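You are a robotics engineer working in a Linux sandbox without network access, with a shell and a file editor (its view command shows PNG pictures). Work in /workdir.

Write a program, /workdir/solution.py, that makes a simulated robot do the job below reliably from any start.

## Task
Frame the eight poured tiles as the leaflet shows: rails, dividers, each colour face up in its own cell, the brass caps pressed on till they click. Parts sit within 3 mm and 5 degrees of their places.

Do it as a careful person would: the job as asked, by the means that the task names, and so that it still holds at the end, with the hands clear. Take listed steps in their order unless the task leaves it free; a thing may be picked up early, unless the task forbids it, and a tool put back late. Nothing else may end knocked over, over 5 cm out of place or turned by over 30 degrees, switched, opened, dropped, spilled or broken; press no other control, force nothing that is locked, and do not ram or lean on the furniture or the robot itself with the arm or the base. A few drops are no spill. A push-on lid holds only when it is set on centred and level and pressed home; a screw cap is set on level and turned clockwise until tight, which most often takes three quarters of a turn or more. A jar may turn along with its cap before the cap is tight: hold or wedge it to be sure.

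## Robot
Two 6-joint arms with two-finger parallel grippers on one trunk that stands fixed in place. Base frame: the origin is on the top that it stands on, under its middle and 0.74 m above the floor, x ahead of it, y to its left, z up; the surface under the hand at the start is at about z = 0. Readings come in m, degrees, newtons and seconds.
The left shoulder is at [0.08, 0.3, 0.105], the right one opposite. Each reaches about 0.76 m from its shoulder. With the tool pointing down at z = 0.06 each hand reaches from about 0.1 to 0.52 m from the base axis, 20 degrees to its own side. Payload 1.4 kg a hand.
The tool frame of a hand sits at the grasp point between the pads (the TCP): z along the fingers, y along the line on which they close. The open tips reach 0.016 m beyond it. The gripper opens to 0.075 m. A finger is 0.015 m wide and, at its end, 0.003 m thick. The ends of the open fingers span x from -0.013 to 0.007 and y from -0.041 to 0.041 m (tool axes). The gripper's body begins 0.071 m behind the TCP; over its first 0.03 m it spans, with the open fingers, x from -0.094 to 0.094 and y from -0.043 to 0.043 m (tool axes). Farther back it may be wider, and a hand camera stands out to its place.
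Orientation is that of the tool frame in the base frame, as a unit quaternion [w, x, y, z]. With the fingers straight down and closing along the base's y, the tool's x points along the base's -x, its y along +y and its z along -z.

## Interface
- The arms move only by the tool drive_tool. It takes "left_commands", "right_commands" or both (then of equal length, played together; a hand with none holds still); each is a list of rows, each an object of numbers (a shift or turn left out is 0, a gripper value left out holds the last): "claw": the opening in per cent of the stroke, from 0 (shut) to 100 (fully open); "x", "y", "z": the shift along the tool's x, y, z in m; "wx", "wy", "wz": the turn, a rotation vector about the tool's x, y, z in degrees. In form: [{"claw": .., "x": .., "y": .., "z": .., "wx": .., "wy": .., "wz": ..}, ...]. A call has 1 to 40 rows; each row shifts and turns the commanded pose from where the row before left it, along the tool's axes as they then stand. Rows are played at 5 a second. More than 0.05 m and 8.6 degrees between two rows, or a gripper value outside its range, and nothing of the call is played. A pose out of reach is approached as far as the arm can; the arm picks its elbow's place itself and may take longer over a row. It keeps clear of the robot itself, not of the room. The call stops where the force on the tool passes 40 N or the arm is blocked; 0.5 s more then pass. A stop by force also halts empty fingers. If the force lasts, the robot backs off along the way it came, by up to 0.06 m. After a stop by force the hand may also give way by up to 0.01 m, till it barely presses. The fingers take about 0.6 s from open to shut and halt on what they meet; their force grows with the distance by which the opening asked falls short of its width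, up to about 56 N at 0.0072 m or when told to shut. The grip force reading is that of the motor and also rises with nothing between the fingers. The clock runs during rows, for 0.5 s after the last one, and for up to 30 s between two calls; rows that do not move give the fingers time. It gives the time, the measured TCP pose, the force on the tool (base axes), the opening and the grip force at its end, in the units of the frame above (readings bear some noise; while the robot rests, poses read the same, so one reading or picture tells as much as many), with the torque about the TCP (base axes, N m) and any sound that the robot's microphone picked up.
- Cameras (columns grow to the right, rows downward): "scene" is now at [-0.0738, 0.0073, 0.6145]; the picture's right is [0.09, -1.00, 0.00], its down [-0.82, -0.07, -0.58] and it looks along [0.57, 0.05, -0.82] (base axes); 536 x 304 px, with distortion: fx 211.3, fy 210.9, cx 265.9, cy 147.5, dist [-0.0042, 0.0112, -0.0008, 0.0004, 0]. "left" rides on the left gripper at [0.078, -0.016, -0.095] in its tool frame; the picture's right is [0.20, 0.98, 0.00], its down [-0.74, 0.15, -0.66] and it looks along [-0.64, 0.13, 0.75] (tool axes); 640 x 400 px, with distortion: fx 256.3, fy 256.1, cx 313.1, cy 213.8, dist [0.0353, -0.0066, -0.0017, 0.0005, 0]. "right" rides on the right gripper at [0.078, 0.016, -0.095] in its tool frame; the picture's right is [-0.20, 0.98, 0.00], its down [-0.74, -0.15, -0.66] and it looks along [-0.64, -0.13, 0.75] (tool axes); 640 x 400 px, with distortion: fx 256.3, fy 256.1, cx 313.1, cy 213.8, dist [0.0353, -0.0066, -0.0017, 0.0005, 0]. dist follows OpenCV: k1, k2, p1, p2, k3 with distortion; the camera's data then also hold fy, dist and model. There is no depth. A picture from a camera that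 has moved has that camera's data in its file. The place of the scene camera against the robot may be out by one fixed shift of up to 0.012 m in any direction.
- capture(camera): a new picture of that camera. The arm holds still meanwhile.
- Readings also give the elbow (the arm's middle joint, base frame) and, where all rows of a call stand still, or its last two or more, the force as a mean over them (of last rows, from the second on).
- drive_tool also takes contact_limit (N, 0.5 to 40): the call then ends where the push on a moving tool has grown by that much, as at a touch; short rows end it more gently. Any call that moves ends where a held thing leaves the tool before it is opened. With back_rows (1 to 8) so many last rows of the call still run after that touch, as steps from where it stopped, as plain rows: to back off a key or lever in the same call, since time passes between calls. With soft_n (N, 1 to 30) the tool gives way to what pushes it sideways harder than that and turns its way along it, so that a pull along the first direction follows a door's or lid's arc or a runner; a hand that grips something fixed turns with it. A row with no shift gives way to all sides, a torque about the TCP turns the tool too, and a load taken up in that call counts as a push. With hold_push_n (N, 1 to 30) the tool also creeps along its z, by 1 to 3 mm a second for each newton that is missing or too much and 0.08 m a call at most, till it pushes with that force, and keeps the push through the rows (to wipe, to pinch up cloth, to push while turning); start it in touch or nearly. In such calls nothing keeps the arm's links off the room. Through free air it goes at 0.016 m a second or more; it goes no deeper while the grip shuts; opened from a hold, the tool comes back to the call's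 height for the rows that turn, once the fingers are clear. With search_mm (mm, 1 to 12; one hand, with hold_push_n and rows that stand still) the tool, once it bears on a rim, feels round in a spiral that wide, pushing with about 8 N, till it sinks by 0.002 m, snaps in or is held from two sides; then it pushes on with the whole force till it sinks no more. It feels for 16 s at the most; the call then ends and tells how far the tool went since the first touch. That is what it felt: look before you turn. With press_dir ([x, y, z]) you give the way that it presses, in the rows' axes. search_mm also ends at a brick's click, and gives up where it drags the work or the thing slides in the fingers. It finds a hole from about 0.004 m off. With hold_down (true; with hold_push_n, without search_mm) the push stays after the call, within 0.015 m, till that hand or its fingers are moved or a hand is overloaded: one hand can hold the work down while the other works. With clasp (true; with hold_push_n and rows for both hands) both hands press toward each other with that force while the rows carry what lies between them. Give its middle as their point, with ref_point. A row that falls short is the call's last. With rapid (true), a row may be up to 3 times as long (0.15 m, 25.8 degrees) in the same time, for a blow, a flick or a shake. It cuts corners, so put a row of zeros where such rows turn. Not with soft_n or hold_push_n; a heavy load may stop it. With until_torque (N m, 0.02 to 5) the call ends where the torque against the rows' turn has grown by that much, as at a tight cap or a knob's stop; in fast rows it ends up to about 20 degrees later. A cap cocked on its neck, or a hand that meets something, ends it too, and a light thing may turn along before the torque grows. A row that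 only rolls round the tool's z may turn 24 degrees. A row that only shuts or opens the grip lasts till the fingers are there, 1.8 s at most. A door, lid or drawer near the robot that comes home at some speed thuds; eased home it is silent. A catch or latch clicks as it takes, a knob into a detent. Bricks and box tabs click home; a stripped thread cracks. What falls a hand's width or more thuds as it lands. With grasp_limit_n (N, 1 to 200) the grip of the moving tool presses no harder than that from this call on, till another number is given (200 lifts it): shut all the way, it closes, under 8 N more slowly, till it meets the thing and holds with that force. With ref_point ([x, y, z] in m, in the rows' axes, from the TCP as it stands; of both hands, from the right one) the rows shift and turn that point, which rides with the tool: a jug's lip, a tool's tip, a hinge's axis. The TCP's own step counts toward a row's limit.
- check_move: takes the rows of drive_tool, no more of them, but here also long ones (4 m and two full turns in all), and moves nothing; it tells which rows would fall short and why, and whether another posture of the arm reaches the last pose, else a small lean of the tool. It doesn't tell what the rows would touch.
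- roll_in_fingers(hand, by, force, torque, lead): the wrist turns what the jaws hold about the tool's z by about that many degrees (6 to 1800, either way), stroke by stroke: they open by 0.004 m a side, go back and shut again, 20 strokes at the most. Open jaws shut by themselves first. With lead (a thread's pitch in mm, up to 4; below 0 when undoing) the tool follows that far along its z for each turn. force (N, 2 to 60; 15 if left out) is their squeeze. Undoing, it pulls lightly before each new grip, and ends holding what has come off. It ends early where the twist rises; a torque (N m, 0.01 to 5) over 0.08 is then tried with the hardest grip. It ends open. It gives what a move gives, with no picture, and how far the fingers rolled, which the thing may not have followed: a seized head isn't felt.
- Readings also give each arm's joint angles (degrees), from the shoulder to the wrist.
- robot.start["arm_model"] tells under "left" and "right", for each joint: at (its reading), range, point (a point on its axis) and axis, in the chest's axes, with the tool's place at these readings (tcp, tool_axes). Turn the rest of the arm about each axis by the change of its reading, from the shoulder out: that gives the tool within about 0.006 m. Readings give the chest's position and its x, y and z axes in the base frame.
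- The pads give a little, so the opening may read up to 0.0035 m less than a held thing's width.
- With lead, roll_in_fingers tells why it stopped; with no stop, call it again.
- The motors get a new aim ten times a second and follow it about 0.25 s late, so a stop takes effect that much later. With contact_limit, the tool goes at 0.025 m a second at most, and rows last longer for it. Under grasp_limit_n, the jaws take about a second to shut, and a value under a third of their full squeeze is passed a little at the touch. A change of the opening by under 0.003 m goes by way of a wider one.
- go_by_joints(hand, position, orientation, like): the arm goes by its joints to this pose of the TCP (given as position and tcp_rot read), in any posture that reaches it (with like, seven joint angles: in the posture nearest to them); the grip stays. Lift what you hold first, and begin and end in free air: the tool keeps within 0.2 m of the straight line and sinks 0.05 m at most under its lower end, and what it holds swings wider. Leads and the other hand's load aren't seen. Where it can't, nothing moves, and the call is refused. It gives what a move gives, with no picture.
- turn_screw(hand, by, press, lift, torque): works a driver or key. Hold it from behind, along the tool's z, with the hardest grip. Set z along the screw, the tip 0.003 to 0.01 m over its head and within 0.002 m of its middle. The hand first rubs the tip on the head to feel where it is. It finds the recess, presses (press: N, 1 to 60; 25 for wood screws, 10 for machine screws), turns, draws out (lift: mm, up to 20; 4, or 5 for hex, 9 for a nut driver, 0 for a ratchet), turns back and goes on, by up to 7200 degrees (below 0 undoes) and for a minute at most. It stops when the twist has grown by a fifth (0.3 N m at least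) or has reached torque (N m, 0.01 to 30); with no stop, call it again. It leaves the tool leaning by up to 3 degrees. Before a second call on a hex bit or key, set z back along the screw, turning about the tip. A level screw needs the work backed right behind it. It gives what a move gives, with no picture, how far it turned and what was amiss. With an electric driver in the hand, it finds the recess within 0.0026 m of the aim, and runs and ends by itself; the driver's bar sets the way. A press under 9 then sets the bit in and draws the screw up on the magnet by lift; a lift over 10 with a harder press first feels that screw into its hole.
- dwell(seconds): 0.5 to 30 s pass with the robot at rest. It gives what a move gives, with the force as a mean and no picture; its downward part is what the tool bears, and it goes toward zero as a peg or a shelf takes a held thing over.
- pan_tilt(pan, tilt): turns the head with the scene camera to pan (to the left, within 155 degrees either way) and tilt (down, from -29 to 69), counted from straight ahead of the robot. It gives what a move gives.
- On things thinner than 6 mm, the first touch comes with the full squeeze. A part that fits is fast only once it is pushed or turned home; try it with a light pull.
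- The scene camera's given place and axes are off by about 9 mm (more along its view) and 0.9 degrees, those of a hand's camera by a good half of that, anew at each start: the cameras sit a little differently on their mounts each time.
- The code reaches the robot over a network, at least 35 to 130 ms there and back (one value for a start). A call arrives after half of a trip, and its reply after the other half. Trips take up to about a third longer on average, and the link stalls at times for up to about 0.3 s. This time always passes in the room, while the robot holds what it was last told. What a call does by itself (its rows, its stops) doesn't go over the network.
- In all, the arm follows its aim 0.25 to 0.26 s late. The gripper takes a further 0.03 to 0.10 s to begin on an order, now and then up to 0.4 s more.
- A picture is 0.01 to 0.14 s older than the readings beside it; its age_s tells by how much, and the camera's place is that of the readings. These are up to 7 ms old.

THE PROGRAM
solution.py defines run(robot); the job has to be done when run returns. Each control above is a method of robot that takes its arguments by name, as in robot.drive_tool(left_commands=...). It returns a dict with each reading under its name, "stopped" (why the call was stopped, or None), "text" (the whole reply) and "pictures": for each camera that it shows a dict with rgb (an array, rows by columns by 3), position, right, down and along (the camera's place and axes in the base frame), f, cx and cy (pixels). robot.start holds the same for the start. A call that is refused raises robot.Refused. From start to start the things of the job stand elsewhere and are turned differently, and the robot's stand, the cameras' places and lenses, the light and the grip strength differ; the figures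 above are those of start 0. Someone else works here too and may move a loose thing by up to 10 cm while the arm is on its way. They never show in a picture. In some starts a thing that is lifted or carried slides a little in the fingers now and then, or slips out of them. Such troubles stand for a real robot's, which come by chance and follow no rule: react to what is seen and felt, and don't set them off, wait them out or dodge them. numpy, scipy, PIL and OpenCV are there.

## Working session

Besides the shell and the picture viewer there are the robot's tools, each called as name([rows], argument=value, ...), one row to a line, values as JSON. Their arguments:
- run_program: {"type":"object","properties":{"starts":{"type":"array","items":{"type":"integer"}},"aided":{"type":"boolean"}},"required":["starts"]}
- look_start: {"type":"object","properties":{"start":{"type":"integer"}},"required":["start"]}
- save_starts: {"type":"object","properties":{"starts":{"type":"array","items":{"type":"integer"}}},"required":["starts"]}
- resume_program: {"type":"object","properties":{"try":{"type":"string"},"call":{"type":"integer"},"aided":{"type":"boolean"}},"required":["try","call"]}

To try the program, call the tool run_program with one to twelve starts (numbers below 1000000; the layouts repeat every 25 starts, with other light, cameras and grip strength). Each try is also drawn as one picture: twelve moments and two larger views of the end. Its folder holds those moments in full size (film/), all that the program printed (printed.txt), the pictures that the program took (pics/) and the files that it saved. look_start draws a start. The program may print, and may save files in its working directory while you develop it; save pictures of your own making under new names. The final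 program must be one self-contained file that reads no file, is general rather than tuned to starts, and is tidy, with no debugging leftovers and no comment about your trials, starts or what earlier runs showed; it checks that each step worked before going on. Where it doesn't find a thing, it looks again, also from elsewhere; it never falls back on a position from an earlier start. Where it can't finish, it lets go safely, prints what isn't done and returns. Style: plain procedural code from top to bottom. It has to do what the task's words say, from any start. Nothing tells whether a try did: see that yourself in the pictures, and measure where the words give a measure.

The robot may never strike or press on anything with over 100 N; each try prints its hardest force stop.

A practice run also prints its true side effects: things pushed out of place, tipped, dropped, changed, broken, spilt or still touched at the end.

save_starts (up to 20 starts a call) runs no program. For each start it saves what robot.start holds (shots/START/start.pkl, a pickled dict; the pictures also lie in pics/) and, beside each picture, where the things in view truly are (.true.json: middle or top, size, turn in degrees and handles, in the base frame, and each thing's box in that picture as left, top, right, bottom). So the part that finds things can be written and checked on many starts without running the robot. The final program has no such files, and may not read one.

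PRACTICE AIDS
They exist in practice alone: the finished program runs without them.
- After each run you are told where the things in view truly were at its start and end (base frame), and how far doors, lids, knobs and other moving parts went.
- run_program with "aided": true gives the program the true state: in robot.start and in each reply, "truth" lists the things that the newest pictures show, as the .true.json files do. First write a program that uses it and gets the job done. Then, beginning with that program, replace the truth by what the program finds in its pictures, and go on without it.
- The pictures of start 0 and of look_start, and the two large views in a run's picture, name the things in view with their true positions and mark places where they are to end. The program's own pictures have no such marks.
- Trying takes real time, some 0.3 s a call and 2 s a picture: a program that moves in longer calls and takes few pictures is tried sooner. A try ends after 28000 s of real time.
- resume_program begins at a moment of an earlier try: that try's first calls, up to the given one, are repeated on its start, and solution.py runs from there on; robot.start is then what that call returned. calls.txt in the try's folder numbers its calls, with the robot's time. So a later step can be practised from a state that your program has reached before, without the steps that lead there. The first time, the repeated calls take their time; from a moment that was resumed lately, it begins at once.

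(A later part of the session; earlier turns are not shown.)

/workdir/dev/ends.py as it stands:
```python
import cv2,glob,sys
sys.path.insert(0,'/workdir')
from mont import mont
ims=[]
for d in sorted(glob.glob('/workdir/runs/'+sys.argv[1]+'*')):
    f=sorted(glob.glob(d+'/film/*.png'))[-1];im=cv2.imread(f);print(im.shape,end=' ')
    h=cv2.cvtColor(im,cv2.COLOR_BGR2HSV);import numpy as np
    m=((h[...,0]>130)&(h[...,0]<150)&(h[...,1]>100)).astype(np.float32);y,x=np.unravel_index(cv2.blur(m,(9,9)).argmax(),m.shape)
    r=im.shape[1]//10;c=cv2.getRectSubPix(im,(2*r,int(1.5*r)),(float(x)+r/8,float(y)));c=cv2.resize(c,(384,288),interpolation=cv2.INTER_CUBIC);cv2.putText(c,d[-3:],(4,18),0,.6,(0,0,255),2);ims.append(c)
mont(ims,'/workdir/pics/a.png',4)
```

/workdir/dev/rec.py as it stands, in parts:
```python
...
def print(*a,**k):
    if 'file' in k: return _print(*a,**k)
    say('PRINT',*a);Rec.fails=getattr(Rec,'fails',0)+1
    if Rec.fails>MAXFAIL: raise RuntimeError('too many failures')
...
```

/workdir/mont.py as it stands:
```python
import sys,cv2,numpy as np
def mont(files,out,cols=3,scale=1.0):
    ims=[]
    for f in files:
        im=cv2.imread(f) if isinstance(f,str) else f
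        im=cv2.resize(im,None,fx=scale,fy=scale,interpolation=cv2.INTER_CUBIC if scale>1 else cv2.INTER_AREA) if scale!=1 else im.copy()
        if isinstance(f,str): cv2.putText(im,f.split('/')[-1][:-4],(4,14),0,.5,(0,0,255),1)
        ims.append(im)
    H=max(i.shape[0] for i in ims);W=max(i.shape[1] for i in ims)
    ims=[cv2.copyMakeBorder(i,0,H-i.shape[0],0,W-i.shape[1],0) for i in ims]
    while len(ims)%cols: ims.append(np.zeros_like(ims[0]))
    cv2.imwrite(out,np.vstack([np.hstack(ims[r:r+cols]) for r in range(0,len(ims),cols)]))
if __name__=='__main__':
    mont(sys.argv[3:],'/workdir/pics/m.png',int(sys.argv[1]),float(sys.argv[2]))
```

run_program(starts=[321,322,323,324,325,326,327,328,329,330,331,332])

```text
start 321: the program ran to its end; ended at 1012 s after 762 calls; force stops 0; side effects: none; picture: runs/044_start321/film.png
truly, at the start (base frame, m): long frame rail middle [0.512, -0.069, 0.006], turned -91.0 degrees; short frame rail middle [0.182, -0.15, 0.006], turned 85.0 degrees; long frame rail middle [0.24, -0.019, 0.006], turned -90.0 degrees; short frame rail middle [0.206, -0.375, 0.006], turned -122.0 degrees; long divider middle [0.454, -0.444, 0.005], turned -1.0 degrees; short divider middle [0.637, -0.36, 0.005], turned 96.0 degrees; short divider middle [0.522, -0.272, 0.005], turned -2.0 degrees; short divider middle [0.405, -0.343, 0.005], turned -89.0 degrees; teal poured tile middle [0.435, 0.337, 0.01], turned -170.0 degrees; gold poured tile middle [0.156, 0.018, 0.01], turned -36.0 degrees; cream poured tile middle [0.348, 0.212, 0.01], turned -138.0 degrees; green poured tile middle [0.275, 0.326, 0.01], turned -109.0 degrees; blue poured tile middle [0.449, 0.203, 0.01], turned -16.0 degrees; purple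 poured tile middle [0.24, 0.216, 0.01], turned -59.0 degrees; pink poured tile middle [0.068, 0.121, 0.01], turned 90.0 degrees; red poured tile middle [0.558, 0.272, 0.01], turned 102.0 degrees
truly, at the end (base frame, m): long frame rail middle [0.293, -0.074, 0.019], turned -90.0 degrees; short frame rail middle [0.362, -0.208, 0.019], turned 0.0 degrees; long frame rail middle [0.432, -0.074, 0.019], turned -90.0 degrees; short frame rail middle [0.363, 0.059, 0.019], turned 0.0 degrees; long divider middle [0.363, -0.074, 0.018], turned -89.0 degrees; short divider middle [0.363, -0.074, 0.018], turned -179.0 degrees; short divider middle [0.364, -0.137, 0.018], turned 0.0 degrees; short divider middle [0.362, -0.01, 0.018], turned 0.0 degrees; teal poured tile middle [0.396, 0.021, 0.023], turned -180.0 degrees; gold poured tile middle [0.395, -0.042, 0.023], turned 91.0 degrees; cream poured tile middle [0.396, -0.106, 0.023], turned -89.0 degrees; green poured tile middle [0.396, -0.172, 0.023], turned 90.0 degrees; blue poured tile middle [0.329, 0.021, 0.023], turned 90.0 degrees; purple poured tile middle [0.329, -0.044, 0.023], turned 0.0 degrees; pink poured tile middle [0.329, -0.106, 0.023], turned 90.0 degrees; red poured tile middle [0.329, -0.171, 0.023], turned 0.0 degrees
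Trying again: the short rail is not under the fingers
Trying again: no clear way for the right arm
Trying again: the short divider has turned in the fingers

start 322: the program ran to its end; ended at 965 s after 733 calls; force stops 0; side effects: none; picture: runs/044_start322/film.png
truly, at the start (base frame, m): long frame rail middle [0.511, 0.013, 0.006], turned -88.0 degrees; short frame rail middle [0.409, -0.335, 0.006], turned -166.0 degrees; long frame rail middle [0.179, 0.014, 0.006], turned -100.0 degrees; short frame rail middle [0.3, -0.22, 0.006], turned 8.0 degrees; long divider middle [0.343, -0.285, 0.005], turned 0.0 degrees; short divider middle [0.426, -0.211, 0.005], turned -87.0 degrees; short divider middle [0.458, -0.212, 0.005], turned -90.0 degrees; short divider middle [0.526, -0.379, 0.005], turned -97.0 degrees; teal poured tile middle [0.388, 0.242, 0.01], turned 115.0 degrees; gold poured tile middle [0.276, 0.226, 0.01], turned -136.0 degrees; cream poured tile middle [0.485, 0.442, 0.01], turned 51.0 degrees; green poured tile middle [0.266, 0.458, 0.01], turned 61.0 degrees; blue poured tile middle [0.302, 0.333, 0.01], turned 6.0 degrees; purple poured tile middle [0.501, 0.345, 0.01], turned 130.0 degrees; pink poured tile middle [0.487, 0.235, 0.01], turned -111.0 degrees; red poured tile middle [0.153, 0.226, 0.01], turned -135.0 degrees
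truly, at the end (base frame, m): long frame rail middle [0.293, 0.025, 0.019], turned -90.0 degrees; short frame rail middle [0.363, -0.108, 0.019], turned 180.0 degrees; long frame rail middle [0.432, 0.024, 0.019], turned -90.0 degrees; short frame rail middle [0.362, 0.158, 0.019], turned 0.0 degrees; long divider middle [0.363, 0.026, 0.018], turned 90.0 degrees; short divider middle [0.362, -0.039, 0.018], turned 0.0 degrees; short divider middle [0.363, 0.089, 0.018], turned 180.0 degrees; short divider middle [0.363, 0.026, 0.018], turned 0.0 degrees; teal poured tile middle [0.396, 0.122, 0.023], turned -180.0 degrees; gold poured tile middle [0.395, 0.058, 0.023], turned -90.0 degrees; cream poured tile middle [0.396, -0.006, 0.023], turned 91.0 degrees; green poured tile middle [0.395, -0.072, 0.023], turned 90.0 degrees; blue poured tile middle [0.332, 0.122, 0.023], turned 90.0 degrees; purple poured tile middle [0.329, 0.057, 0.023], turned 180.0 degrees; pink poured tile middle [0.331, -0.007, 0.023], turned -90.0 degrees; red poured tile middle [0.33, -0.071, 0.023], turned -180.0 degrees
Trying again: the short rail slipped out
Trying again: the long divider has shifted
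Trying again: the red is not where it was

start 323: the program ran to its end; ended at 787 s after 576 calls; force stops 0; side effects: none; picture: runs/044_start323/film.png
truly, at the start (base frame, m): long frame rail middle [0.495, -0.061, 0.006], turned -90.0 degrees; short frame rail middle [0.138, -0.12, 0.006], turned -141.0 degrees; long frame rail middle [0.249, -0.013, 0.006], turned -93.0 degrees; short frame rail middle [0.252, -0.277, 0.006], turned -2.0 degrees; long divider middle [0.315, -0.381, 0.005], turned -10.0 degrees; short divider middle [0.422, -0.264, 0.005], turned -87.0 degrees; short divider middle [0.471, -0.284, 0.005], turned -71.0 degrees; short divider middle [0.59, -0.333, 0.005], turned 68.0 degrees; teal poured tile middle [0.255, 0.334, 0.01], turned -78.0 degrees; gold poured tile middle [0.308, 0.21, 0.01], turned 59.0 degrees; cream poured tile middle [0.664, 0.315, 0.01], turned -167.0 degrees; green poured tile middle [0.141, 0.006, 0.01], turned 152.0 degrees; blue poured tile middle [0.429, 0.351, 0.01], turned -157.0 degrees; purple poured tile middle [0.386, 0.26, 0.01], turned -84.0 degrees; pink poured tile middle [0.214, 0.254, 0.01], turned -93.0 degrees; red poured tile middle [0.487, 0.177, 0.01], turned -80.0 degrees
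truly, at the end (base frame, m): long frame rail middle [0.294, -0.026, 0.019], turned -90.0 degrees; short frame rail middle [0.364, 0.107, 0.019], turned 0.0 degrees; long frame rail middle [0.433, -0.025, 0.019], turned -90.0 degrees; short frame rail middle [0.364, -0.159, 0.019], turned 0.0 degrees; long divider middle [0.364, -0.026, 0.018], turned 90.0 degrees; short divider middle [0.364, 0.039, 0.018], turned 0.0 degrees; short divider middle [0.364, -0.09, 0.018], turned 0.0 degrees; short divider middle [0.364, -0.026, 0.018], turned -180.0 degrees; teal poured tile middle [0.396, 0.071, 0.023], turned 1.0 degrees; gold poured tile middle [0.396, 0.006, 0.023], turned -180.0 degrees; cream poured tile middle [0.396, -0.059, 0.023], turned -180.0 degrees; green poured tile middle [0.397, -0.122, 0.023], turned -180.0 degrees; blue poured tile middle [0.331, 0.071, 0.023], turned -90.0 degrees; purple poured tile middle [0.331, 0.007, 0.023], turned 0.0 degrees; pink poured tile middle [0.332, -0.057, 0.023], turned 0.0 degrees; red poured tile middle [0.331, -0.122, 0.023], turned 0.0 degrees
Trying again: the right arm did not get to its place

start 324: the program ran to its end; ended at 1011 s after 812 calls; force stops 0; side effects: none; picture: runs/044_start324/film.png
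truly, at the start (base frame, m): long frame rail middle [0.507, 0.006, 0.006], turned -88.0 degrees; short frame rail middle [0.277, -0.344, 0.006], turned 5.0 degrees; long frame rail middle [0.151, 0.027, 0.006], turned 107.0 degrees; short frame rail middle [0.167, -0.205, 0.006], turned -2.0 degrees; long divider middle [0.331, -0.3, 0.005], turned -1.0 degrees; short divider middle [0.599, -0.204, 0.005], turned 76.0 degrees; short divider middle [0.471, -0.217, 0.005], turned 49.0 degrees; short divider middle [0.527, -0.33, 0.005], turned 13.0 degrees; teal poured tile middle [0.394, 0.427, 0.01], turned 140.0 degrees; gold poured tile middle [0.493, 0.3, 0.01], turned -84.0 degrees; cream poured tile middle [0.607, 0.359, 0.01], turned 21.0 degrees; green poured tile middle [0.362, 0.263, 0.01], turned -93.0 degrees; blue poured tile middle [0.226, 0.398, 0.01], turned 121.0 degrees; purple poured tile middle [0.489, 0.219, 0.01], turned 115.0 degrees; pink poured tile middle [0.244, 0.252, 0.01], turned 77.0 degrees; red poured tile middle [0.03, 0.132, 0.01], turned -154.0 degrees
truly, at the end (base frame, m): long frame rail middle [0.294, 0.025, 0.019], turned -90.0 degrees; short frame rail middle [0.364, -0.109, 0.019], turned 0.0 degrees; long frame rail middle [0.433, 0.025, 0.019], turned 90.0 degrees; short frame rail middle [0.363, 0.158, 0.019], turned 0.0 degrees; long divider middle [0.363, 0.024, 0.018], turned 90.0 degrees; short divider middle [0.363, -0.04, 0.018], turned -1.0 degrees; short divider middle [0.363, 0.088, 0.018], turned 0.0 degrees; short divider middle [0.363, 0.024, 0.018], turned 0.0 degrees; teal poured tile middle [0.394, 0.121, 0.023], turned -180.0 degrees; gold poured tile middle [0.395, 0.055, 0.023], turned 180.0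 degrees; cream poured tile middle [0.396, -0.008, 0.023], turned 91.0 degrees; green poured tile middle [0.395, -0.072, 0.023], turned 0.0 degrees; blue poured tile middle [0.33, 0.12, 0.023], turned 180.0 degrees; purple poured tile middle [0.33, 0.056, 0.023], turned 90.0 degrees; pink poured tile middle [0.332, -0.007, 0.023], turned -180.0 degrees; red poured tile middle [0.331, -0.071, 0.023], turned -90.0 degrees
Trying again: the long divider has shifted

start 325: the program ran to its end; ended at 1058 s after 766 calls; force stops 0; side effects: none; picture: runs/044_start325/film.png
truly, at the start (base frame, m): long frame rail middle [0.497, 0.035, 0.006], turned -89.0 degrees; short frame rail middle [0.295, -0.173, 0.006], turned -3.0 degrees; long frame rail middle [0.17, 0.032, 0.006], turned 75.0 degrees; short frame rail middle [0.285, -0.236, 0.006], turned 9.0 degrees; long divider middle [0.343, -0.285, 0.005], turned 0.0 degrees; short divider middle [0.411, -0.212, 0.005], turned -99.0 degrees; short divider middle [0.577, -0.308, 0.005], turned 64.0 degrees; short divider middle [0.442, -0.348, 0.005], turned -9.0 degrees; teal poured tile middle [0.199, 0.361, 0.01], turned 114.0 degrees; gold poured tile middle [0.272, 0.451, 0.01], turned 80.0 degrees; cream poured tile middle [0.499, 0.243, 0.01], turned 92.0 degrees; green poured tile middle [0.251, 0.245, 0.01], turned -167.0 degrees; blue poured tile middle [0.581, 0.399, 0.01], turned -179.0 degrees; purple poured tile middle [0.464, 0.356, 0.01], turned 129.0 degrees; pink poured tile middle [0.175, 0.246, 0.01], turned -6.0 degrees; red poured tile middle [0.358, 0.282, 0.01], turned -170.0 degrees
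truly, at the end (base frame, m): long frame rail middle [0.294, 0.025, 0.019], turned -90.0 degrees; short frame rail middle [0.363, 0.159, 0.019], turned 0.0 degrees; long frame rail middle [0.433, 0.025, 0.019], turned 90.0 degrees; short frame rail middle [0.364, -0.108, 0.019], turned 0.0 degrees; long divider middle [0.364, 0.025, 0.018], turned 90.0 degrees; short divider middle [0.364, 0.089, 0.018], turned -180.0 degrees; short divider middle [0.364, -0.038, 0.018], turned 180.0 degrees; short divider middle [0.364, 0.025, 0.018], turned 0.0 degrees; teal poured tile middle [0.396, 0.122, 0.023], turned 90.0 degrees; gold poured tile middle [0.396, 0.058, 0.023], turned 90.0 degrees; cream poured tile middle [0.396, -0.006, 0.023], turned -179.0 degrees; green poured tile middle [0.396, -0.071, 0.023], turned -90.0 degrees; blue poured tile middle [0.332, 0.122, 0.023], turned 180.0 degrees; purple poured tile middle [0.331, 0.056, 0.023], turned -179.0 degrees; pink poured tile middle [0.332, -0.007, 0.023], turned -90.0 degrees; red poured tile middle [0.33, -0.07, 0.023], turned -90.0 degrees
Trying again: the right arm stopped: stopped in row 10 (right hand): the held thing left the tool; the commanded pose is now the measured one
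Trying again: the short rail is not where it was
Trying again: the right arm stopped: stopped in row 1 (right hand): the held thing left the tool; the commanded pose is now the measured one
Trying again: the short divider is not where it was

start 326: the program ran to its end; ended at 1099 s after 789 calls; force stops 0; side effects: none; picture: runs/044_start326/film.png
truly, at the start (base frame, m): long frame rail middle [0.515, -0.053, 0.006], turned -90.0 degrees; short frame rail middle [0.272, -0.262, 0.006], turned -6.0 degrees; long frame rail middle [0.144, -0.134, 0.006], turned -95.0 degrees; short frame rail middle [0.309, -0.325, 0.006], turned 9.0 degrees; long divider middle [0.389, -0.417, 0.005], turned -3.0 degrees; short divider middle [0.437, -0.326, 0.005], turned -67.0 degrees; short divider middle [0.566, -0.508, 0.005], turned 55.0 degrees; short divider middle [0.578, -0.275, 0.005], turned 13.0 degrees; teal poured tile middle [0.275, 0.215, 0.01], turned 104.0 degrees; gold poured tile middle [0.593, 0.256, 0.01], turned 109.0 degrees; cream poured tile middle [0.404, 0.241, 0.01], turned 173.0 degrees; green poured tile middle [0.054, 0.163, 0.01], turned -64.0 degrees; blue poured tile middle [0.357, 0.161, 0.01], turned -34.0 degrees; purple poured tile middle [0.114, 0.083, 0.01], turned 90.0 degrees; pink poured tile middle [0.219, -0.042, 0.01], turned 94.0 degrees; red poured tile middle [0.347, 0.335, 0.01], turned -160.0 degrees
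truly, at the end (base frame, m): long frame rail middle [0.293, -0.074, 0.019], turned -90.0 degrees; short frame rail middle [0.362, -0.208, 0.019], turned 0.0 degrees; long frame rail middle [0.433, -0.075, 0.019], turned -90.0 degrees; short frame rail middle [0.364, 0.058, 0.019], turned 0.0 degrees; long divider middle [0.363, -0.076, 0.018], turned 90.0 degrees; short divider middle [0.363, -0.012, 0.018], turned 0.0 degrees; short divider middle [0.363, -0.075, 0.018], turned 180.0 degrees; short divider middle [0.363, -0.14, 0.018], turned -1.0 degrees; teal poured tile middle [0.395, 0.02, 0.023], turned 180.0 degrees; gold poured tile middle [0.396, -0.044, 0.023], turned -180.0 degrees; cream poured tile middle [0.394, -0.107, 0.023], turned -91.0 degrees; green poured tile middle [0.395, -0.172, 0.023], turned 0.0 degrees; blue poured tile middle [0.33, 0.02, 0.023], turned 90.0 degrees; purple poured tile middle [0.33, -0.044, 0.023], turned -180.0 degrees; pink poured tile middle [0.331, -0.107, 0.023], turned -180.0 degrees; red poured tile middle [0.33, -0.172, 0.023], turned 89.0 degrees
Trying again: the right arm stopped: stopped in row 8 (right hand): the held thing left the tool; the commanded pose is now the measured one
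Trying again: the right arm can't reach that far

start 327: the program ran to its end; ended at 942 s after 722 calls; force stops 0; side effects: none; picture: runs/044_start327/film.png
truly, at the start (base frame, m): long frame rail middle [0.504, -0.146, 0.006], turned -90.0 degrees; short frame rail middle [0.336, -0.377, 0.006], turned 5.0 degrees; long frame rail middle [0.24, -0.165, 0.006], turned -96.0 degrees; short frame rail middle [0.151, -0.421, 0.006], turned -17.0 degrees; long divider middle [0.343, -0.485, 0.005], turned 0.0 degrees; short divider middle [0.51, -0.433, 0.005], turned -108.0 degrees; short divider middle [0.492, -0.556, 0.005], turned -179.0 degrees; short divider middle [0.64, -0.51, 0.005], turned -165.0 degrees; teal poured tile middle [0.462, 0.128, 0.01], turned 97.0 degrees; gold poured tile middle [0.241, 0.083, 0.01], turned 39.0 degrees; cream poured tile middle [0.588, 0.217, 0.01], turned -20.0 degrees; green poured tile middle [0.12, -0.022, 0.01], turned 143.0 degrees; blue poured tile middle [0.145, -0.18, 0.01], turned -44.0 degrees; purple poured tile middle [0.369, 0.191, 0.01], turned -157.0 degrees; pink poured tile middle [0.141, 0.194, 0.01], turned -23.0 degrees; red poured tile middle [0.383, 0.052, 0.01], turned 64.0 degrees
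truly, at the end (base frame, m): long frame rail middle [0.293, -0.174, 0.019], turned -90.0 degrees; short frame rail middle [0.363, -0.041, 0.019], turned 0.0 degrees; long frame rail middle [0.433, -0.174, 0.019], turned -90.0 degrees; short frame rail middle [0.363, -0.307, 0.019], turned 0.0 degrees; long divider middle [0.362, -0.173, 0.018], turned 90.0 degrees; short divider middle [0.362, -0.109, 0.018], turned -180.0 degrees; short divider middle [0.362, -0.173, 0.018], turned 180.0 degrees; short divider middle [0.362, -0.237, 0.018], turned -180.0 degrees; teal poured tile middle [0.396, -0.078, 0.023], turned 90.0 degrees; gold poured tile middle [0.394, -0.142, 0.023], turned 0.0 degrees; cream poured tile middle [0.393, -0.205, 0.023], turned -90.0 degrees; green poured tile middle [0.394, -0.269, 0.023], turned 0.0 degrees; blue poured tile middle [0.33, -0.078, 0.023], turned 90.0 degrees; purple poured tile middle [0.33, -0.141, 0.023], turned -90.0 degrees; pink poured tile middle [0.331, -0.205, 0.023], turned 180.0 degrees; red poured tile middle [0.33, -0.271, 0.023], turned -1.0 degrees

start 328: the program ran to its end; ended at 931 s after 638 calls; force stops 0; side effects: none; picture: runs/044_start328/film.png
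truly, at the start (base frame, m): long frame rail middle [0.504, 0.055, 0.006], turned -89.0 degrees; short frame rail middle [0.212, -0.173, 0.006], turned -15.0 degrees; long frame rail middle [0.225, 0.026, 0.006], turned -83.0 degrees; short frame rail middle [0.26, -0.242, 0.006], turned 1.0 degrees; long divider middle [0.343, -0.285, 0.005], turned 0.0 degrees; short divider middle [0.661, -0.278, 0.005], turned -175.0 degrees; short divider middle [0.442, -0.204, 0.005], turned -33.0 degrees; short divider middle [0.592, -0.175, 0.005], turned 179.0 degrees; teal poured tile middle [0.469, 0.386, 0.01], turned 56.0 degrees; gold poured tile middle [0.145, 0.247, 0.01], turned -175.0 degrees; cream poured tile middle [0.61, 0.364, 0.01], turned 157.0 degrees; green poured tile middle [0.229, 0.217, 0.01], turned -74.0 degrees; blue poured tile middle [0.405, 0.249, 0.01], turned -108.0 degrees; purple poured tile middle [0.484, 0.263, 0.01], turned -109.0 degrees; pink poured tile middle [0.326, 0.347, 0.01], turned -93.0 degrees; red poured tile middle [0.343, 0.475, 0.01], turned -42.0 degrees
truly, at the end (base frame, m): long frame rail middle [0.294, 0.024, 0.019], turned -90.0 degrees; short frame rail middle [0.363, 0.158, 0.019], turned 0.0 degrees; long frame rail middle [0.433, 0.025, 0.019], turned -90.0 degrees; short frame rail middle [0.364, -0.109, 0.019], turned 0.0 degrees; long divider middle [0.364, 0.024, 0.018], turned 90.0 degrees; short divider middle [0.364, 0.024, 0.018], turned -179.0 degrees; short divider middle [0.364, 0.088, 0.018], turned 0.0 degrees; short divider middle [0.364, -0.04, 0.018], turned -180.0 degrees; teal poured tile middle [0.397, 0.12, 0.023], turned 0.0 degrees; gold poured tile middle [0.396, 0.058, 0.023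], turned 90.0 degrees; cream poured tile middle [0.397, -0.007, 0.023], turned -180.0 degrees; green poured tile middle [0.397, -0.072, 0.023], turned -90.0 degrees; blue poured tile middle [0.33, 0.121, 0.023], turned 0.0 degrees; purple poured tile middle [0.33, 0.057, 0.023], turned 0.0 degrees; pink poured tile middle [0.331, -0.007, 0.023], turned 0.0 degrees; red poured tile middle [0.331, -0.072, 0.023], turned -90.0 degrees
Trying again: there is no way to take the cap
Trying again: the short divider is not under the fingers
Trying again: the left arm stopped: stopped in row 12 (left hand): the held thing left the tool; the commanded pose is now the measured one

start 329: the program ran to its end; ended at 848 s after 702 calls; force stops 0; side effects: none; picture: runs/044_start329/film.png
truly, at the start (base frame, m): long frame rail middle [0.498, -0.103, 0.006], turned -91.0 degrees; short frame rail middle [0.26, -0.292, 0.006], turned 8.0 degrees; long frame rail middle [0.152, -0.037, 0.006], turned -97.0 degrees; short frame rail middle [0.214, -0.147, 0.006], turned -92.0 degrees; long divider middle [0.33, -0.375, 0.005], turned 2.0 degrees; short divider middle [0.441, -0.305, 0.005], turned 171.0 degrees; short divider middle [0.46, -0.43, 0.005], turned -169.0 degrees; short divider middle [0.605, -0.359, 0.005], turned 72.0 degrees; teal poured tile middle [0.501, 0.17, 0.01], turned 84.0 degrees; gold poured tile middle [0.292, 0.333, 0.01], turned 121.0 degrees; cream poured tile middle [0.429, 0.259, 0.01], turned -61.0 degrees; green poured tile middle [0.424, 0.136, 0.01], turned 17.0 degrees; blue poured tile middle [0.333, 0.23, 0.01], turned -67.0 degrees; purple poured tile middle [0.246, 0.125, 0.01], turned -102.0 degrees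; pink poured tile middle [0.125, 0.178, 0.01], turned -151.0 degrees; red poured tile middle [0.46, 0.35, 0.01], turned -130.0 degrees
truly, at the end (base frame, m): long frame rail middle [0.433, -0.074, 0.019], turned -90.0 degrees; short frame rail middle [0.364, -0.208, 0.019], turned 0.0 degrees; long frame rail middle [0.294, -0.074, 0.019], turned -90.0 degrees; short frame rail middle [0.363, 0.059, 0.019], turned 180.0 degrees; long divider middle [0.363, -0.075, 0.018], turned 89.0 degrees; short divider middle [0.364, -0.011, 0.018], turned -180.0 degrees; short divider middle [0.363, -0.139, 0.018], turned -180.0 degrees; short divider middle [0.363, -0.076, 0.018], turned 0.0 degrees; teal poured tile middle [0.396, 0.022, 0.023], turned 90.0 degrees; gold poured tile middle [0.397, -0.043, 0.023], turned -179.0 degrees; cream poured tile middle [0.396, -0.107, 0.023], turned 0.0 degrees; green poured tile middle [0.395, -0.171, 0.023], turned 90.0 degrees; blue poured tile middle [0.332, 0.021, 0.023], turned -1.0 degrees; purple poured tile middle [0.331, -0.043, 0.023], turned -1.0 degrees; pink poured tile middle [0.331, -0.107, 0.023], turned 90.0 degrees; red poured tile middle [0.33, -0.172, 0.023], turned 180.0 degrees
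Trying again: the blue does not sit right
Trying again: the fingers did not get down around the pink
Trying again: the fingers did not get down around the pink

start 330: the program ran to its end; ended at 800 s after 647 calls; force stops 0; side effects: none; picture: runs/044_start330/film.png
truly, at the start (base frame, m): long frame rail middle [0.507, -0.095, 0.006], turned -90.0 degrees; short frame rail middle [0.283, -0.272, 0.006], turned -13.0 degrees; long frame rail middle [0.165, -0.082, 0.006], turned -113.0 degrees; short frame rail middle [0.298, -0.329, 0.006], turned 0.0 degrees; long divider middle [0.174, -0.43, 0.005], turned 14.0 degrees; short divider middle [0.375, -0.432, 0.005], turned 174.0 degrees; short divider middle [0.439, -0.316, 0.005], turned -56.0 degrees; short divider middle [0.621, -0.382, 0.005], turned 84.0 degrees; teal poured tile middle [0.372, 0.211, 0.01], turned 27.0 degrees; gold poured tile middle [0.334, 0.126, 0.01], turned 109.0 degrees; cream poured tile middle [0.639, 0.264, 0.01], turned -170.0 degrees; green poured tile middle [0.374, 0.336, 0.01], turned 104.0 degrees; blue poured tile middle [0.278, 0.318, 0.01], turned 94.0 degrees; purple poured tile middle [0.463, 0.119, 0.01], turned -87.0 degrees; pink poured tile middle [0.195, 0.143, 0.01], turned -93.0 degrees; red poured tile middle [0.221, 0.226, 0.01], turned 133.0 degrees
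truly, at the end (base frame, m): long frame rail middle [0.433, -0.075, 0.019], turned -90.0 degrees; short frame rail middle [0.363, -0.209, 0.019], turned 0.0 degrees; long frame rail middle [0.294, -0.075, 0.019], turned -90.0 degrees; short frame rail middle [0.364, 0.058, 0.019], turned 0.0 degrees; long divider middle [0.363, -0.076, 0.018], turned 89.0 degrees; short divider middle [0.363, -0.139, 0.018], turned 180.0 degrees; short divider middle [0.364, -0.011, 0.018], turned -1.0 degrees; short divider middle [0.363, -0.076, 0.018], turned -1.0 degrees; teal poured tile middle [0.396, 0.019, 0.023], turned 89.0 degrees; gold poured tile middle [0.396, -0.044, 0.023], turned 180.0 degrees; cream poured tile middle [0.396, -0.107, 0.023], turned 0.0 degrees; green poured tile middle [0.393, -0.172, 0.023], turned 0.0 degrees; blue poured tile middle [0.332, 0.021, 0.023], turned 180.0 degrees; purple poured tile middle [0.332, -0.044, 0.023], turned 0.0 degrees; pink poured tile middle [0.33, -0.108, 0.023], turned 0.0 degrees; red poured tile middle [0.33, -0.171, 0.023], turned 0.0 degrees

start 331: the program ran to its end; ended at 771 s after 582 calls; force stops 0; side effects: none; picture: runs/044_start331/film.png
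truly, at the start (base frame, m): long frame rail middle [0.505, 0.047, 0.006], turned -90.0 degrees; short frame rail middle [0.284, -0.172, 0.006], turned -176.0 degrees; long frame rail middle [0.174, 0.034, 0.006], turned 109.0 degrees; short frame rail middle [0.292, -0.242, 0.006], turned 2.0 degrees; long divider middle [0.343, -0.285, 0.005], turned 0.0 degrees; short divider middle [0.253, -0.351, 0.005], turned 160.0 degrees; short divider middle [0.45, -0.205, 0.005], turned -77.0 degrees; short divider middle [0.615, -0.259, 0.005], turned -36.0 degrees; gold poured tile middle [0.435, 0.322, 0.01], turned 84.0 degrees; cream poured tile middle [0.515, 0.452, 0.01], turned 4.0 degrees; green poured tile middle [0.174, 0.245, 0.01], turned -152.0 degrees; blue poured tile middle [0.229, 0.333, 0.01], turned -80.0 degrees; purple poured tile middle [0.439, 0.237, 0.01], turned -73.0 degrees; pink poured tile middle [0.433, 0.434, 0.01], turned 68.0 degrees; red poured tile middle [0.349, 0.263, 0.01], turned -178.0 degrees; corner cap middle [0.518, -0.271, 0.007], turned 80.0 degrees
truly, at the end (base frame, m): long frame rail middle [0.294, 0.025, 0.019], turned -90.0 degrees; short frame rail middle [0.364, 0.158, 0.019], turned -180.0 degrees; long frame rail middle [0.433, 0.026, 0.019], turned 90.0 degrees; short frame rail middle [0.364, -0.108, 0.019], turned 0.0 degrees; long divider middle [0.364, 0.026, 0.018], turned 90.0 degrees; short divider middle [0.364, 0.026, 0.018], turned -180.0 degrees; short divider middle [0.364, 0.09, 0.018], turned 0.0 degrees; short divider middle [0.364, -0.038, 0.018], turned 1.0 degrees; teal poured tile middle [0.396, 0.122, 0.023], turned -91.0 degrees; gold poured tile middle [0.395, 0.058, 0.023], turned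 -180.0 degrees; cream poured tile middle [0.396, -0.005, 0.023], turned 1.0 degrees; green poured tile middle [0.397, -0.071, 0.023], turned 180.0 degrees; blue poured tile middle [0.33, 0.122, 0.023], turned 0.0 degrees; purple poured tile middle [0.33, 0.058, 0.023], turned 0.0 degrees; pink poured tile middle [0.332, -0.006, 0.023], turned 90.0 degrees; red poured tile middle [0.332, -0.07, 0.023], turned -90.0 degrees

start 332: the program ran to its end; ended at 912 s after 658 calls; force stops 0; side effects: none; picture: runs/044_start332/film.png
truly, at the start (base frame, m): long frame rail middle [0.512, 0.105, 0.006], turned -90.0 degrees; short frame rail middle [0.1, -0.054, 0.006], turned 97.0 degrees; long frame rail middle [0.244, 0.053, 0.006], turned -94.0 degrees; short frame rail middle [0.265, -0.179, 0.006], turned 6.0 degrees; long divider middle [0.284, -0.263, 0.005], turned -2.0 degrees; short divider middle [0.62, -0.156, 0.005], turned 74.0 degrees; short divider middle [0.445, -0.161, 0.005], turned -92.0 degrees; short divider middle [0.532, -0.13, 0.005], turned -145.0 degrees; teal poured tile middle [0.555, 0.45, 0.01], turned -121.0 degrees; gold poured tile middle [0.109, 0.1, 0.01], turned 87.0 degrees; cream poured tile middle [0.496, 0.365, 0.01], turned -33.0 degrees; green poured tile middle [0.318, 0.302, 0.01], turned 171.0 degrees; purple poured tile middle [0.397, 0.393, 0.01], turned 166.0 degrees; pink poured tile middle [0.222, 0.295, 0.01], turned -147.0 degrees; red poured tile middle [0.391, 0.303, 0.01], turned -92.0 degrees; corner cap middle [0.524, -0.282, 0.007], turned -18.0 degrees
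truly, at the end (base frame, m): long frame rail middle [0.293, 0.074, 0.019], turned -90.0 degrees; short frame rail middle [0.363, 0.207, 0.019], turned -180.0 degrees; long frame rail middle [0.432, 0.074, 0.019], turned -90.0 degrees; short frame rail middle [0.363, -0.059, 0.019], turned 0.0 degrees; long divider middle [0.362, 0.074, 0.018], turned 90.0 degrees; short divider middle [0.362, 0.074, 0.018], turned 0.0 degrees; short divider middle [0.362, 0.01, 0.018], turned -180.0 degrees; short divider middle [0.361, 0.138, 0.018], turned -180.0 degrees; teal poured tile middle [0.394, 0.17, 0.023], turned 180.0 degrees; gold poured tile middle [0.395, 0.106, 0.023], turned -89.0 degrees; cream poured tile middle [0.395, 0.041, 0.023], turned 1.0 degrees; green poured tile middle [0.396, -0.022, 0.023], turned -89.0 degrees; blue poured tile middle [0.33, 0.17, 0.023], turned 180.0 degrees; purple poured tile middle [0.33, 0.105, 0.023], turned -180.0 degrees; pink poured tile middle [0.33, 0.043, 0.023], turned -90.0 degrees; red poured tile middle [0.33, -0.022, 0.023], turned 0.0 degrees
Trying again: the right arm stopped: stopped in row 21 (right hand): the held thing left the tool; the commanded pose is now the measured one
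```

```bash
cd /workdir; python3 dev/ends.py 044 >/dev/null; cmp solution.py dev/built_044.py && echo same; cat > /tmp/tt/j.py <<'EOF'
import numpy as np
D={321:"293 -74 362 -208 432 -74 363 59 363 -74 363 -74 364 -137 362 -10 396 21 395 -42 396 -106 396 -172 329 21 329 -44 329 -106 329 -171",
322:"293 25 363 -108 432 24 362 158 363 26 362 -39 363 89 363 26 396 122 395 58 396 -6 395 -72 332 122 329 57 331 -7 330 -71",
323:"294 -26 364 107 433 -25 364 -159 364 -26 364 39 364 -90 364 -26 396 71 396 6 396 -59 397 -122 331 71 331 7 332 -57 331 -122",
324:"294 25 364 -109 433 25 363 158 363 24 363 -40 363 88 363 24 394 121 395 55 396 -8 395 -72 330 120 330 56 332 -7 331 -71",
325:"294 25 363 159 433 25 364 -108 364 25 364 89 364 -38 364 25 396 122 396 58 396 -6 396 -71 332 122 331 56 332 -7 330 -70",
326:"293 -74 362 -208 433 -75 364 58 363 -76 363 -12 363 -75 363 -140 395 20 396 -44 394 -107 395 -172 330 20 330 -44 331 -107 330 -172",
327:"293 -174 363 -41 433 -174 363 -307 362 -173 362 -109 362 -173 362 -237 396 -78 394 -142 393 -205 394 -269 330 -78 330 -141 331 -205 330 -271",
328:"294 24 363 158 433 25 364 -109 364 24 364 24 364 88 364 -40 397 120 396 58 397 -7 397 -72 330 121 330 57 331 -7 331 -72",
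329:"433 -74 364 -208 294 -74 363 59 363 -75 364 -11 363 -139 363 -76 396 22 397 -43 396 -107 395 -171 332 21 331 -43 331 -107 330 -172",
330:"433 -75 363 -209 294 -75 364 58 363 -76 363 -139 364 -11 363 -76 396 19 396 -44 396 -107 393 -172 332 21 332 -44 330 -108 330 -171",
331:"294 25 364 158 433 26 364 -108 364 26 364 26 364 90 364 -38 396 122 395 58 396 -5 397 -71 330 122 330 58 332 -6 332 -70",
332:"293 74 363 207 432 74 363 -59 362 74 362 74 362 10 361 138 394 170 395 106 395 41 396 -22 330 170 330 105 330 43 330 -22"}
cells=np.array([(x,y) for x in(32,-32) for y in(96,32,-32,-96)])
for s,t in D.items():
    P=np.array(t.split(),float).reshape(-1,2);P-=P[:4].mean(0)
    d=P[4:8]-np.c_[np.zeros(4),np.round(P[4:8,1]/64)*64]
    print(s,'dividers',np.linalg.norm(d,axis=1).max().round(1),'tiles',np.linalg.norm(P[8:]-cells,axis=1).max().round(1))
EOF
python3 /tmp/tt/j.py; ls runs/044_start321; head -c 600 runs/044_start321/calls.txt; for s in runs/044_start*; do echo $s clicks $(grep -ci click $s/calls.txt) thuds $(grep -ci thud $s/calls.txt); done; grep -nE "#" solution.py | grep -viE "^[0-9]+:# -----" | cut -c1-150
```

```text
same
321 dividers 2.0 tiles 2.3
322 dividers 1.3 tiles 2.0
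323 dividers 0.8 tiles 1.3
324 dividers 0.9 tiles 1.8
325 dividers 0.9 tiles 1.7
326 dividers 1.2 tiles 1.6
327 dividers 1.4 tiles 2.2
328 dividers 0.7 tiles 1.6
329 dividers 1.8 tiles 2.3
330 dividers 0.9 tiles 2.6
331 dividers 0.8 tiles 1.9
332 dividers 1.8 tiles 1.2
calls.txt
film
film.png
pics
printed.txt
solution.py
1 1.4 s drive_tool
2 2.3 s drive_tool
3 2.4 s capture
4 5.8 s drive_tool
5 6.8 s drive_tool
6 8.9 s drive_tool
7 10.4 s drive_tool
8 11.3 s drive_tool
9 11.4 s capture
10 14.9 s drive_tool
11 15.8 s drive_tool
12 17.8 s drive_tool
13 18.9 s pan_tilt
14 18.9 s capture
15 21.6 s capture
16 35.2 s drive_tool
17 35.3 s capture
18 37.4 s drive_tool
19 37.4 s capture
20 39.6 s drive_tool
21 39.6 s capture
22 47.5 s drive_tool
23 53.5 s drive_tool
24 53.6 s capture
25 55.6 s drive_tool
26 55.7 s capture
27 58.1 s drive_tool
28 58.1 s capture
29 60.8 s drive_tool
30 60.9 s capture
31 66.1 s drive_toolruns/044_start321 clicks 0 thuds 0
runs/044_start322 clicks 0 thuds 0
runs/044_start323 clicks 0 thuds 0
runs/044_start324 clicks 0 thuds 0
runs/044_start325 clicks 0 thuds 0
runs/044_start326 clicks 0 thuds 0
runs/044_start327 clicks 0 thuds 0
runs/044_start328 clicks 0 thuds 0
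runs/044_start329 clicks 0 thuds 0
runs/044_start330 clicks 0 thuds 0
runs/044_start331 clicks 0 thuds 0
runs/044_start332 clicks 0 thuds 0
112:# An arm that is stretched farther reads its own friction as a large force.
114:# An arm's errors: joint offsets, sag of four joints, the base, the tool, and a rest that varies with place.
205:# Colours as they look once the picture is scaled so that the table has its own colour.
221:# A part that has tumbled counts as a kind of its own, with a level frame: its name with one of these endings.
226:# Pixels by which light and blur may make a whole body look fatter or thinner.
537:# How far a part in the frame may be moved by a touch.
862:# The parts lie within this reach of the nest: (x from, x to, y from, y to).
864:# Around where the card rack and the leaflet are sought, seen from the nest.
1132:# Where the fingers pinch a thing, in the tool's frame.
1134:# Balls (x, y, z, radius) in the tool's frame; a finger's y counts from its pad outward.
1140:# The balls by which the robot keeps a hand clear of itself.
1472:    # The rack hides a patch of the table from the head, so a part that was not seen is sought there first.
1602:# The leaflet's steps. A place is a kind of part and its pose on the board; x is away from the robot, y to its left.
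1611:# How far over its seat a part is free of the others.
1613:# Where the fingers take a part: from its middle toward the hand's camera, the best first, and over its bottom.
1619:# A bar that can't be taken squarely is taken aslant, and swings into line as the fingers shut.
1633:    # Fingers that lean must meet a round cap with the lower corner of their tips, or they touch only its dome.
2155:        # Rubbing shoves the loose dividers about, so a tile is aimed anew a few times first.
```

View /workdir/pics/a.png

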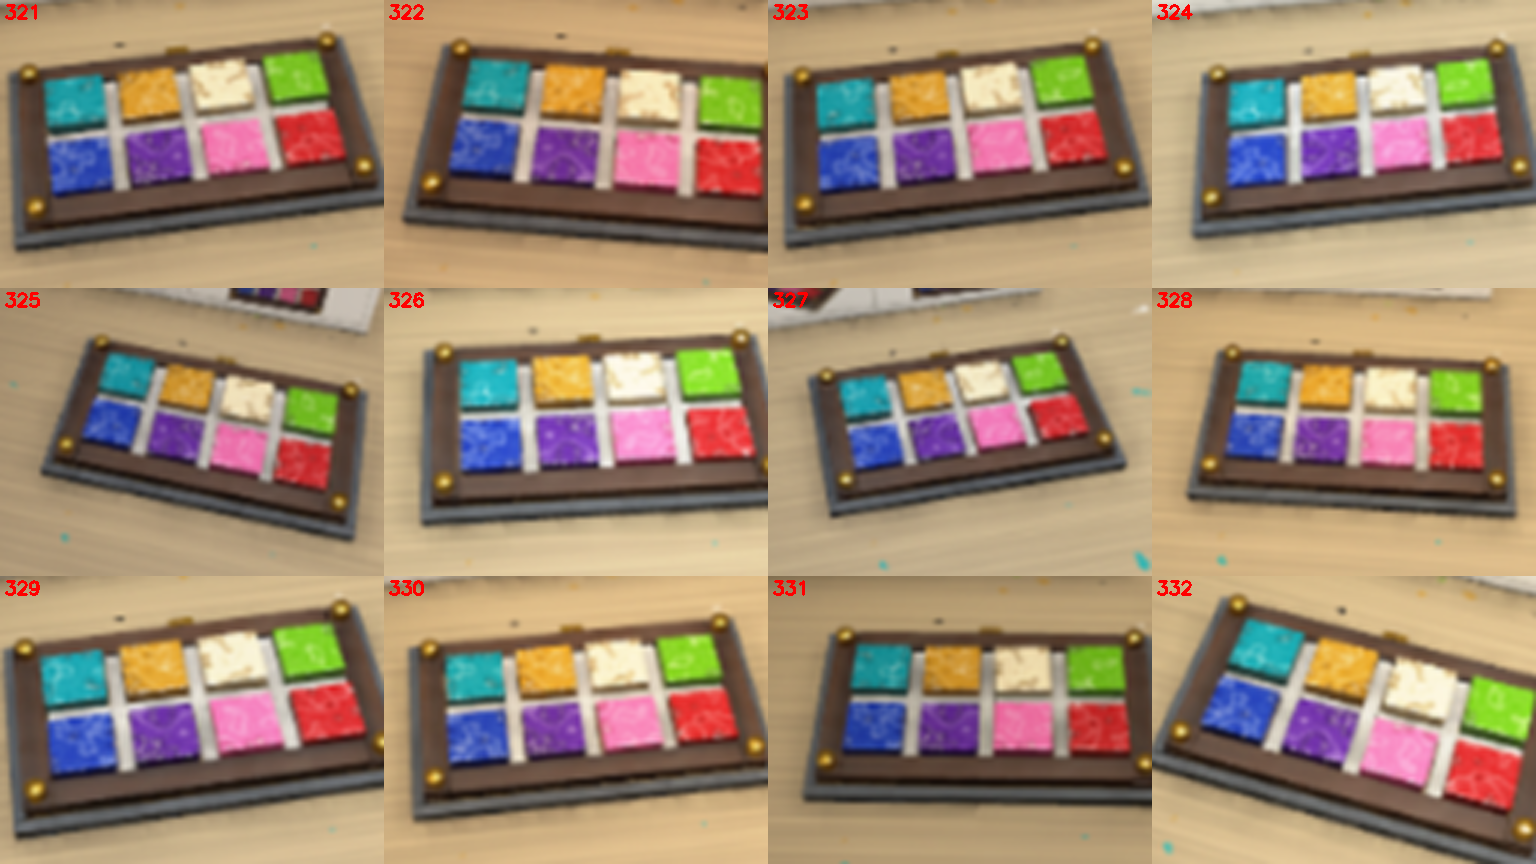

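```bash
cd /workdir; cat dev/ends.py | head -12; ls runs/044_start322/film | tail -4; python3 - <<'EOF'
import re,glob,cv2,numpy as np
ims=[]
for s in (322,326,329,332):
    F=sorted(glob.glob(f'/workdir/runs/044_start{s}/film/*'))
    F=[f for f in F if 'scene' in f][-1:] or F[-1:]
    im=cv2.resize(cv2.imread(F[0]),(960,560),interpolation=cv2.INTER_CUBIC);cv2.putText(im,str(s),(5,25),0,.8,(0,0,255),2);ims.append(im);print(F)
cv2.imwrite('/workdir/pics/b.png',np.vstack([np.hstack(ims[:2]),np.hstack(ims[2:])]))
EOF
```

```text
import cv2,glob,sys
sys.path.insert(0,'/workdir')
from mont import mont
ims=[]
for d in sorted(glob.glob('/workdir/runs/'+sys.argv[1]+'*')):
    f=sorted(glob.glob(d+'/film/*.png'))[-1];im=cv2.imread(f);print(im.shape,end=' ')
    h=cv2.cvtColor(im,cv2.COLOR_BGR2HSV);import numpy as np
    m=((h[...,0]>130)&(h[...,0]<150)&(h[...,1]>100)).astype(np.float32);y,x=np.unravel_index(cv2.blur(m,(9,9)).argmax(),m.shape)
    r=im.shape[1]//10;c=cv2.getRectSubPix(im,(2*r,int(1.5*r)),(float(x)+r/8,float(y)));c=cv2.resize(c,(384,288),interpolation=cv2.INTER_CUBIC);cv2.putText(c,d[-3:],(4,18),0,.6,(0,0,255),2);ims.append(c)
mont(ims,'/workdir/pics/a.png',4)
08_584s.png
09_721s.png
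10_843s.png
11_965s.png
['/workdir/runs/044_start322/film/11_965s.png']
['/workdir/runs/044_start326/film/11_1099s.png']
['/workdir/runs/044_start329/film/11_848s.png']
['/workdir/runs/044_start332/film/11_912s.png']
```

View /workdir/pics/b.png

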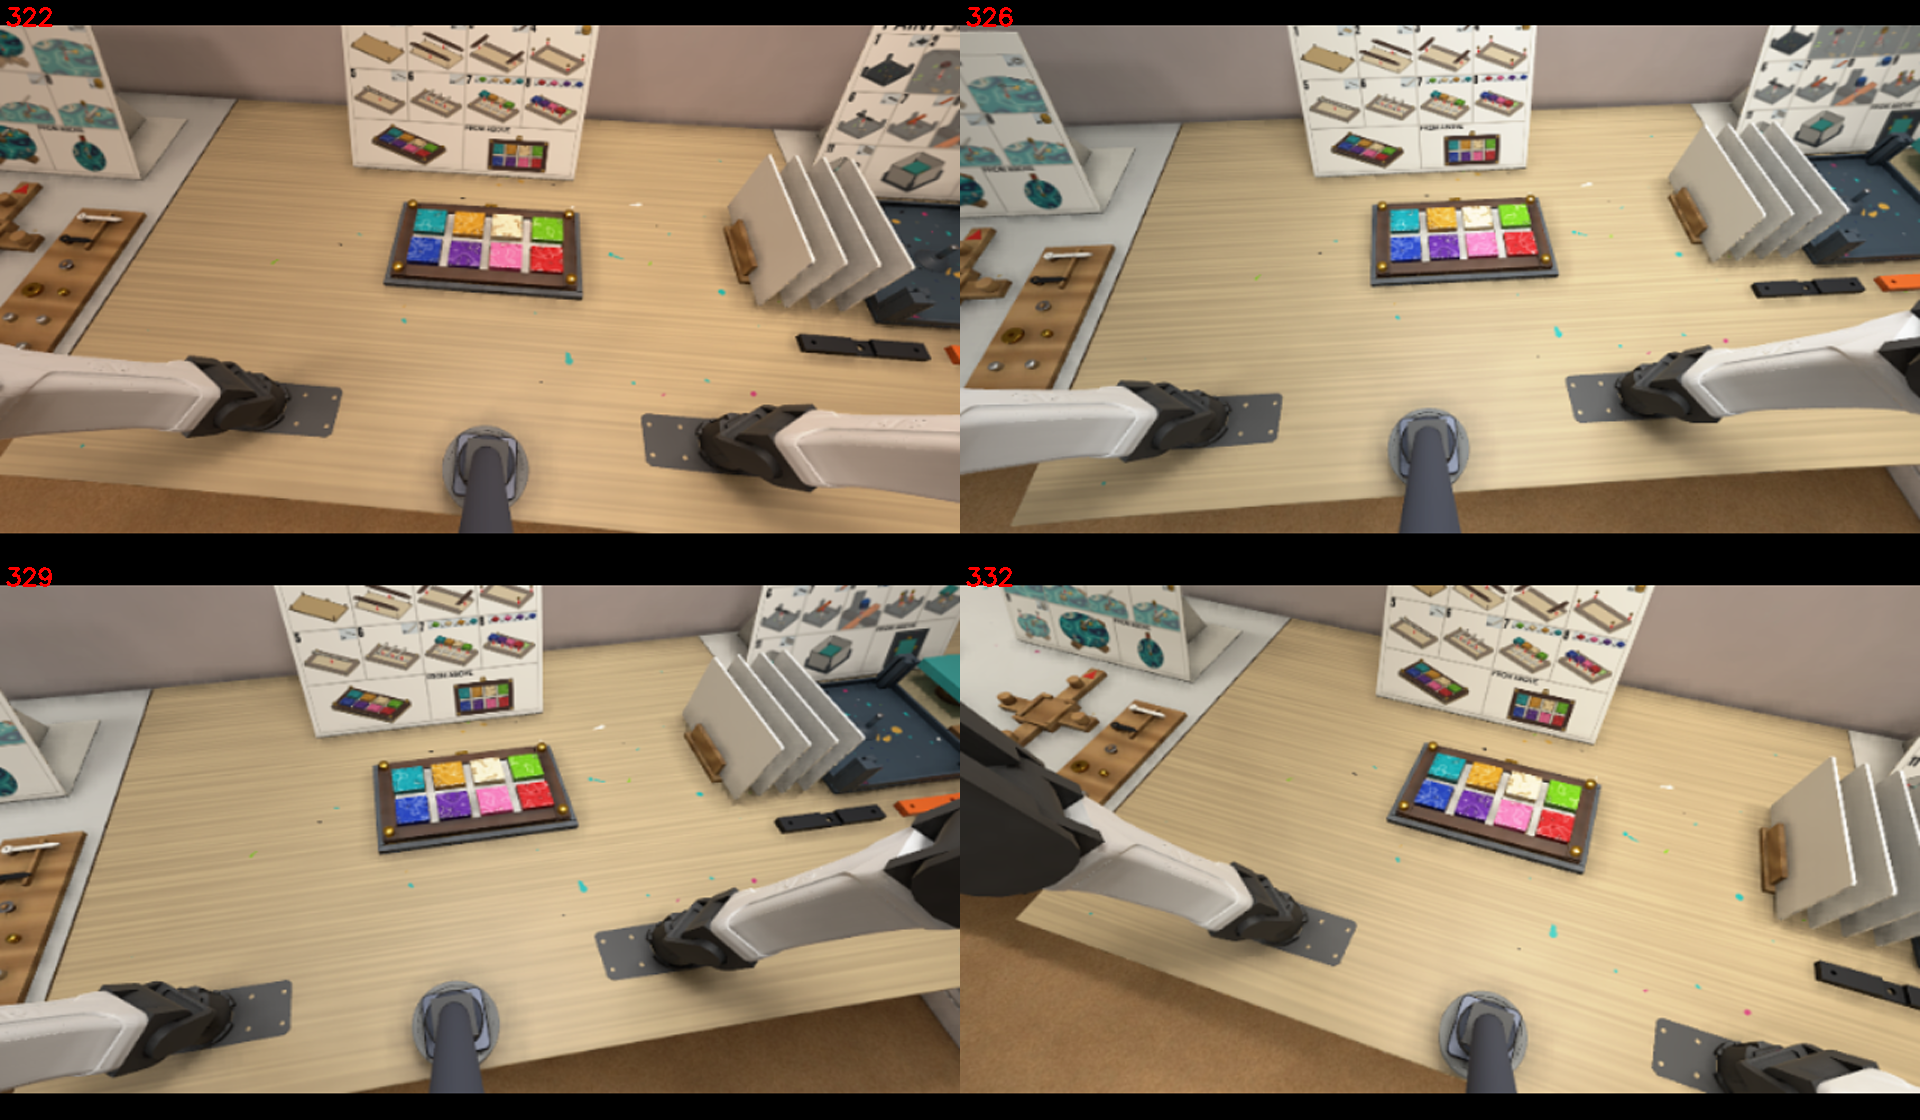

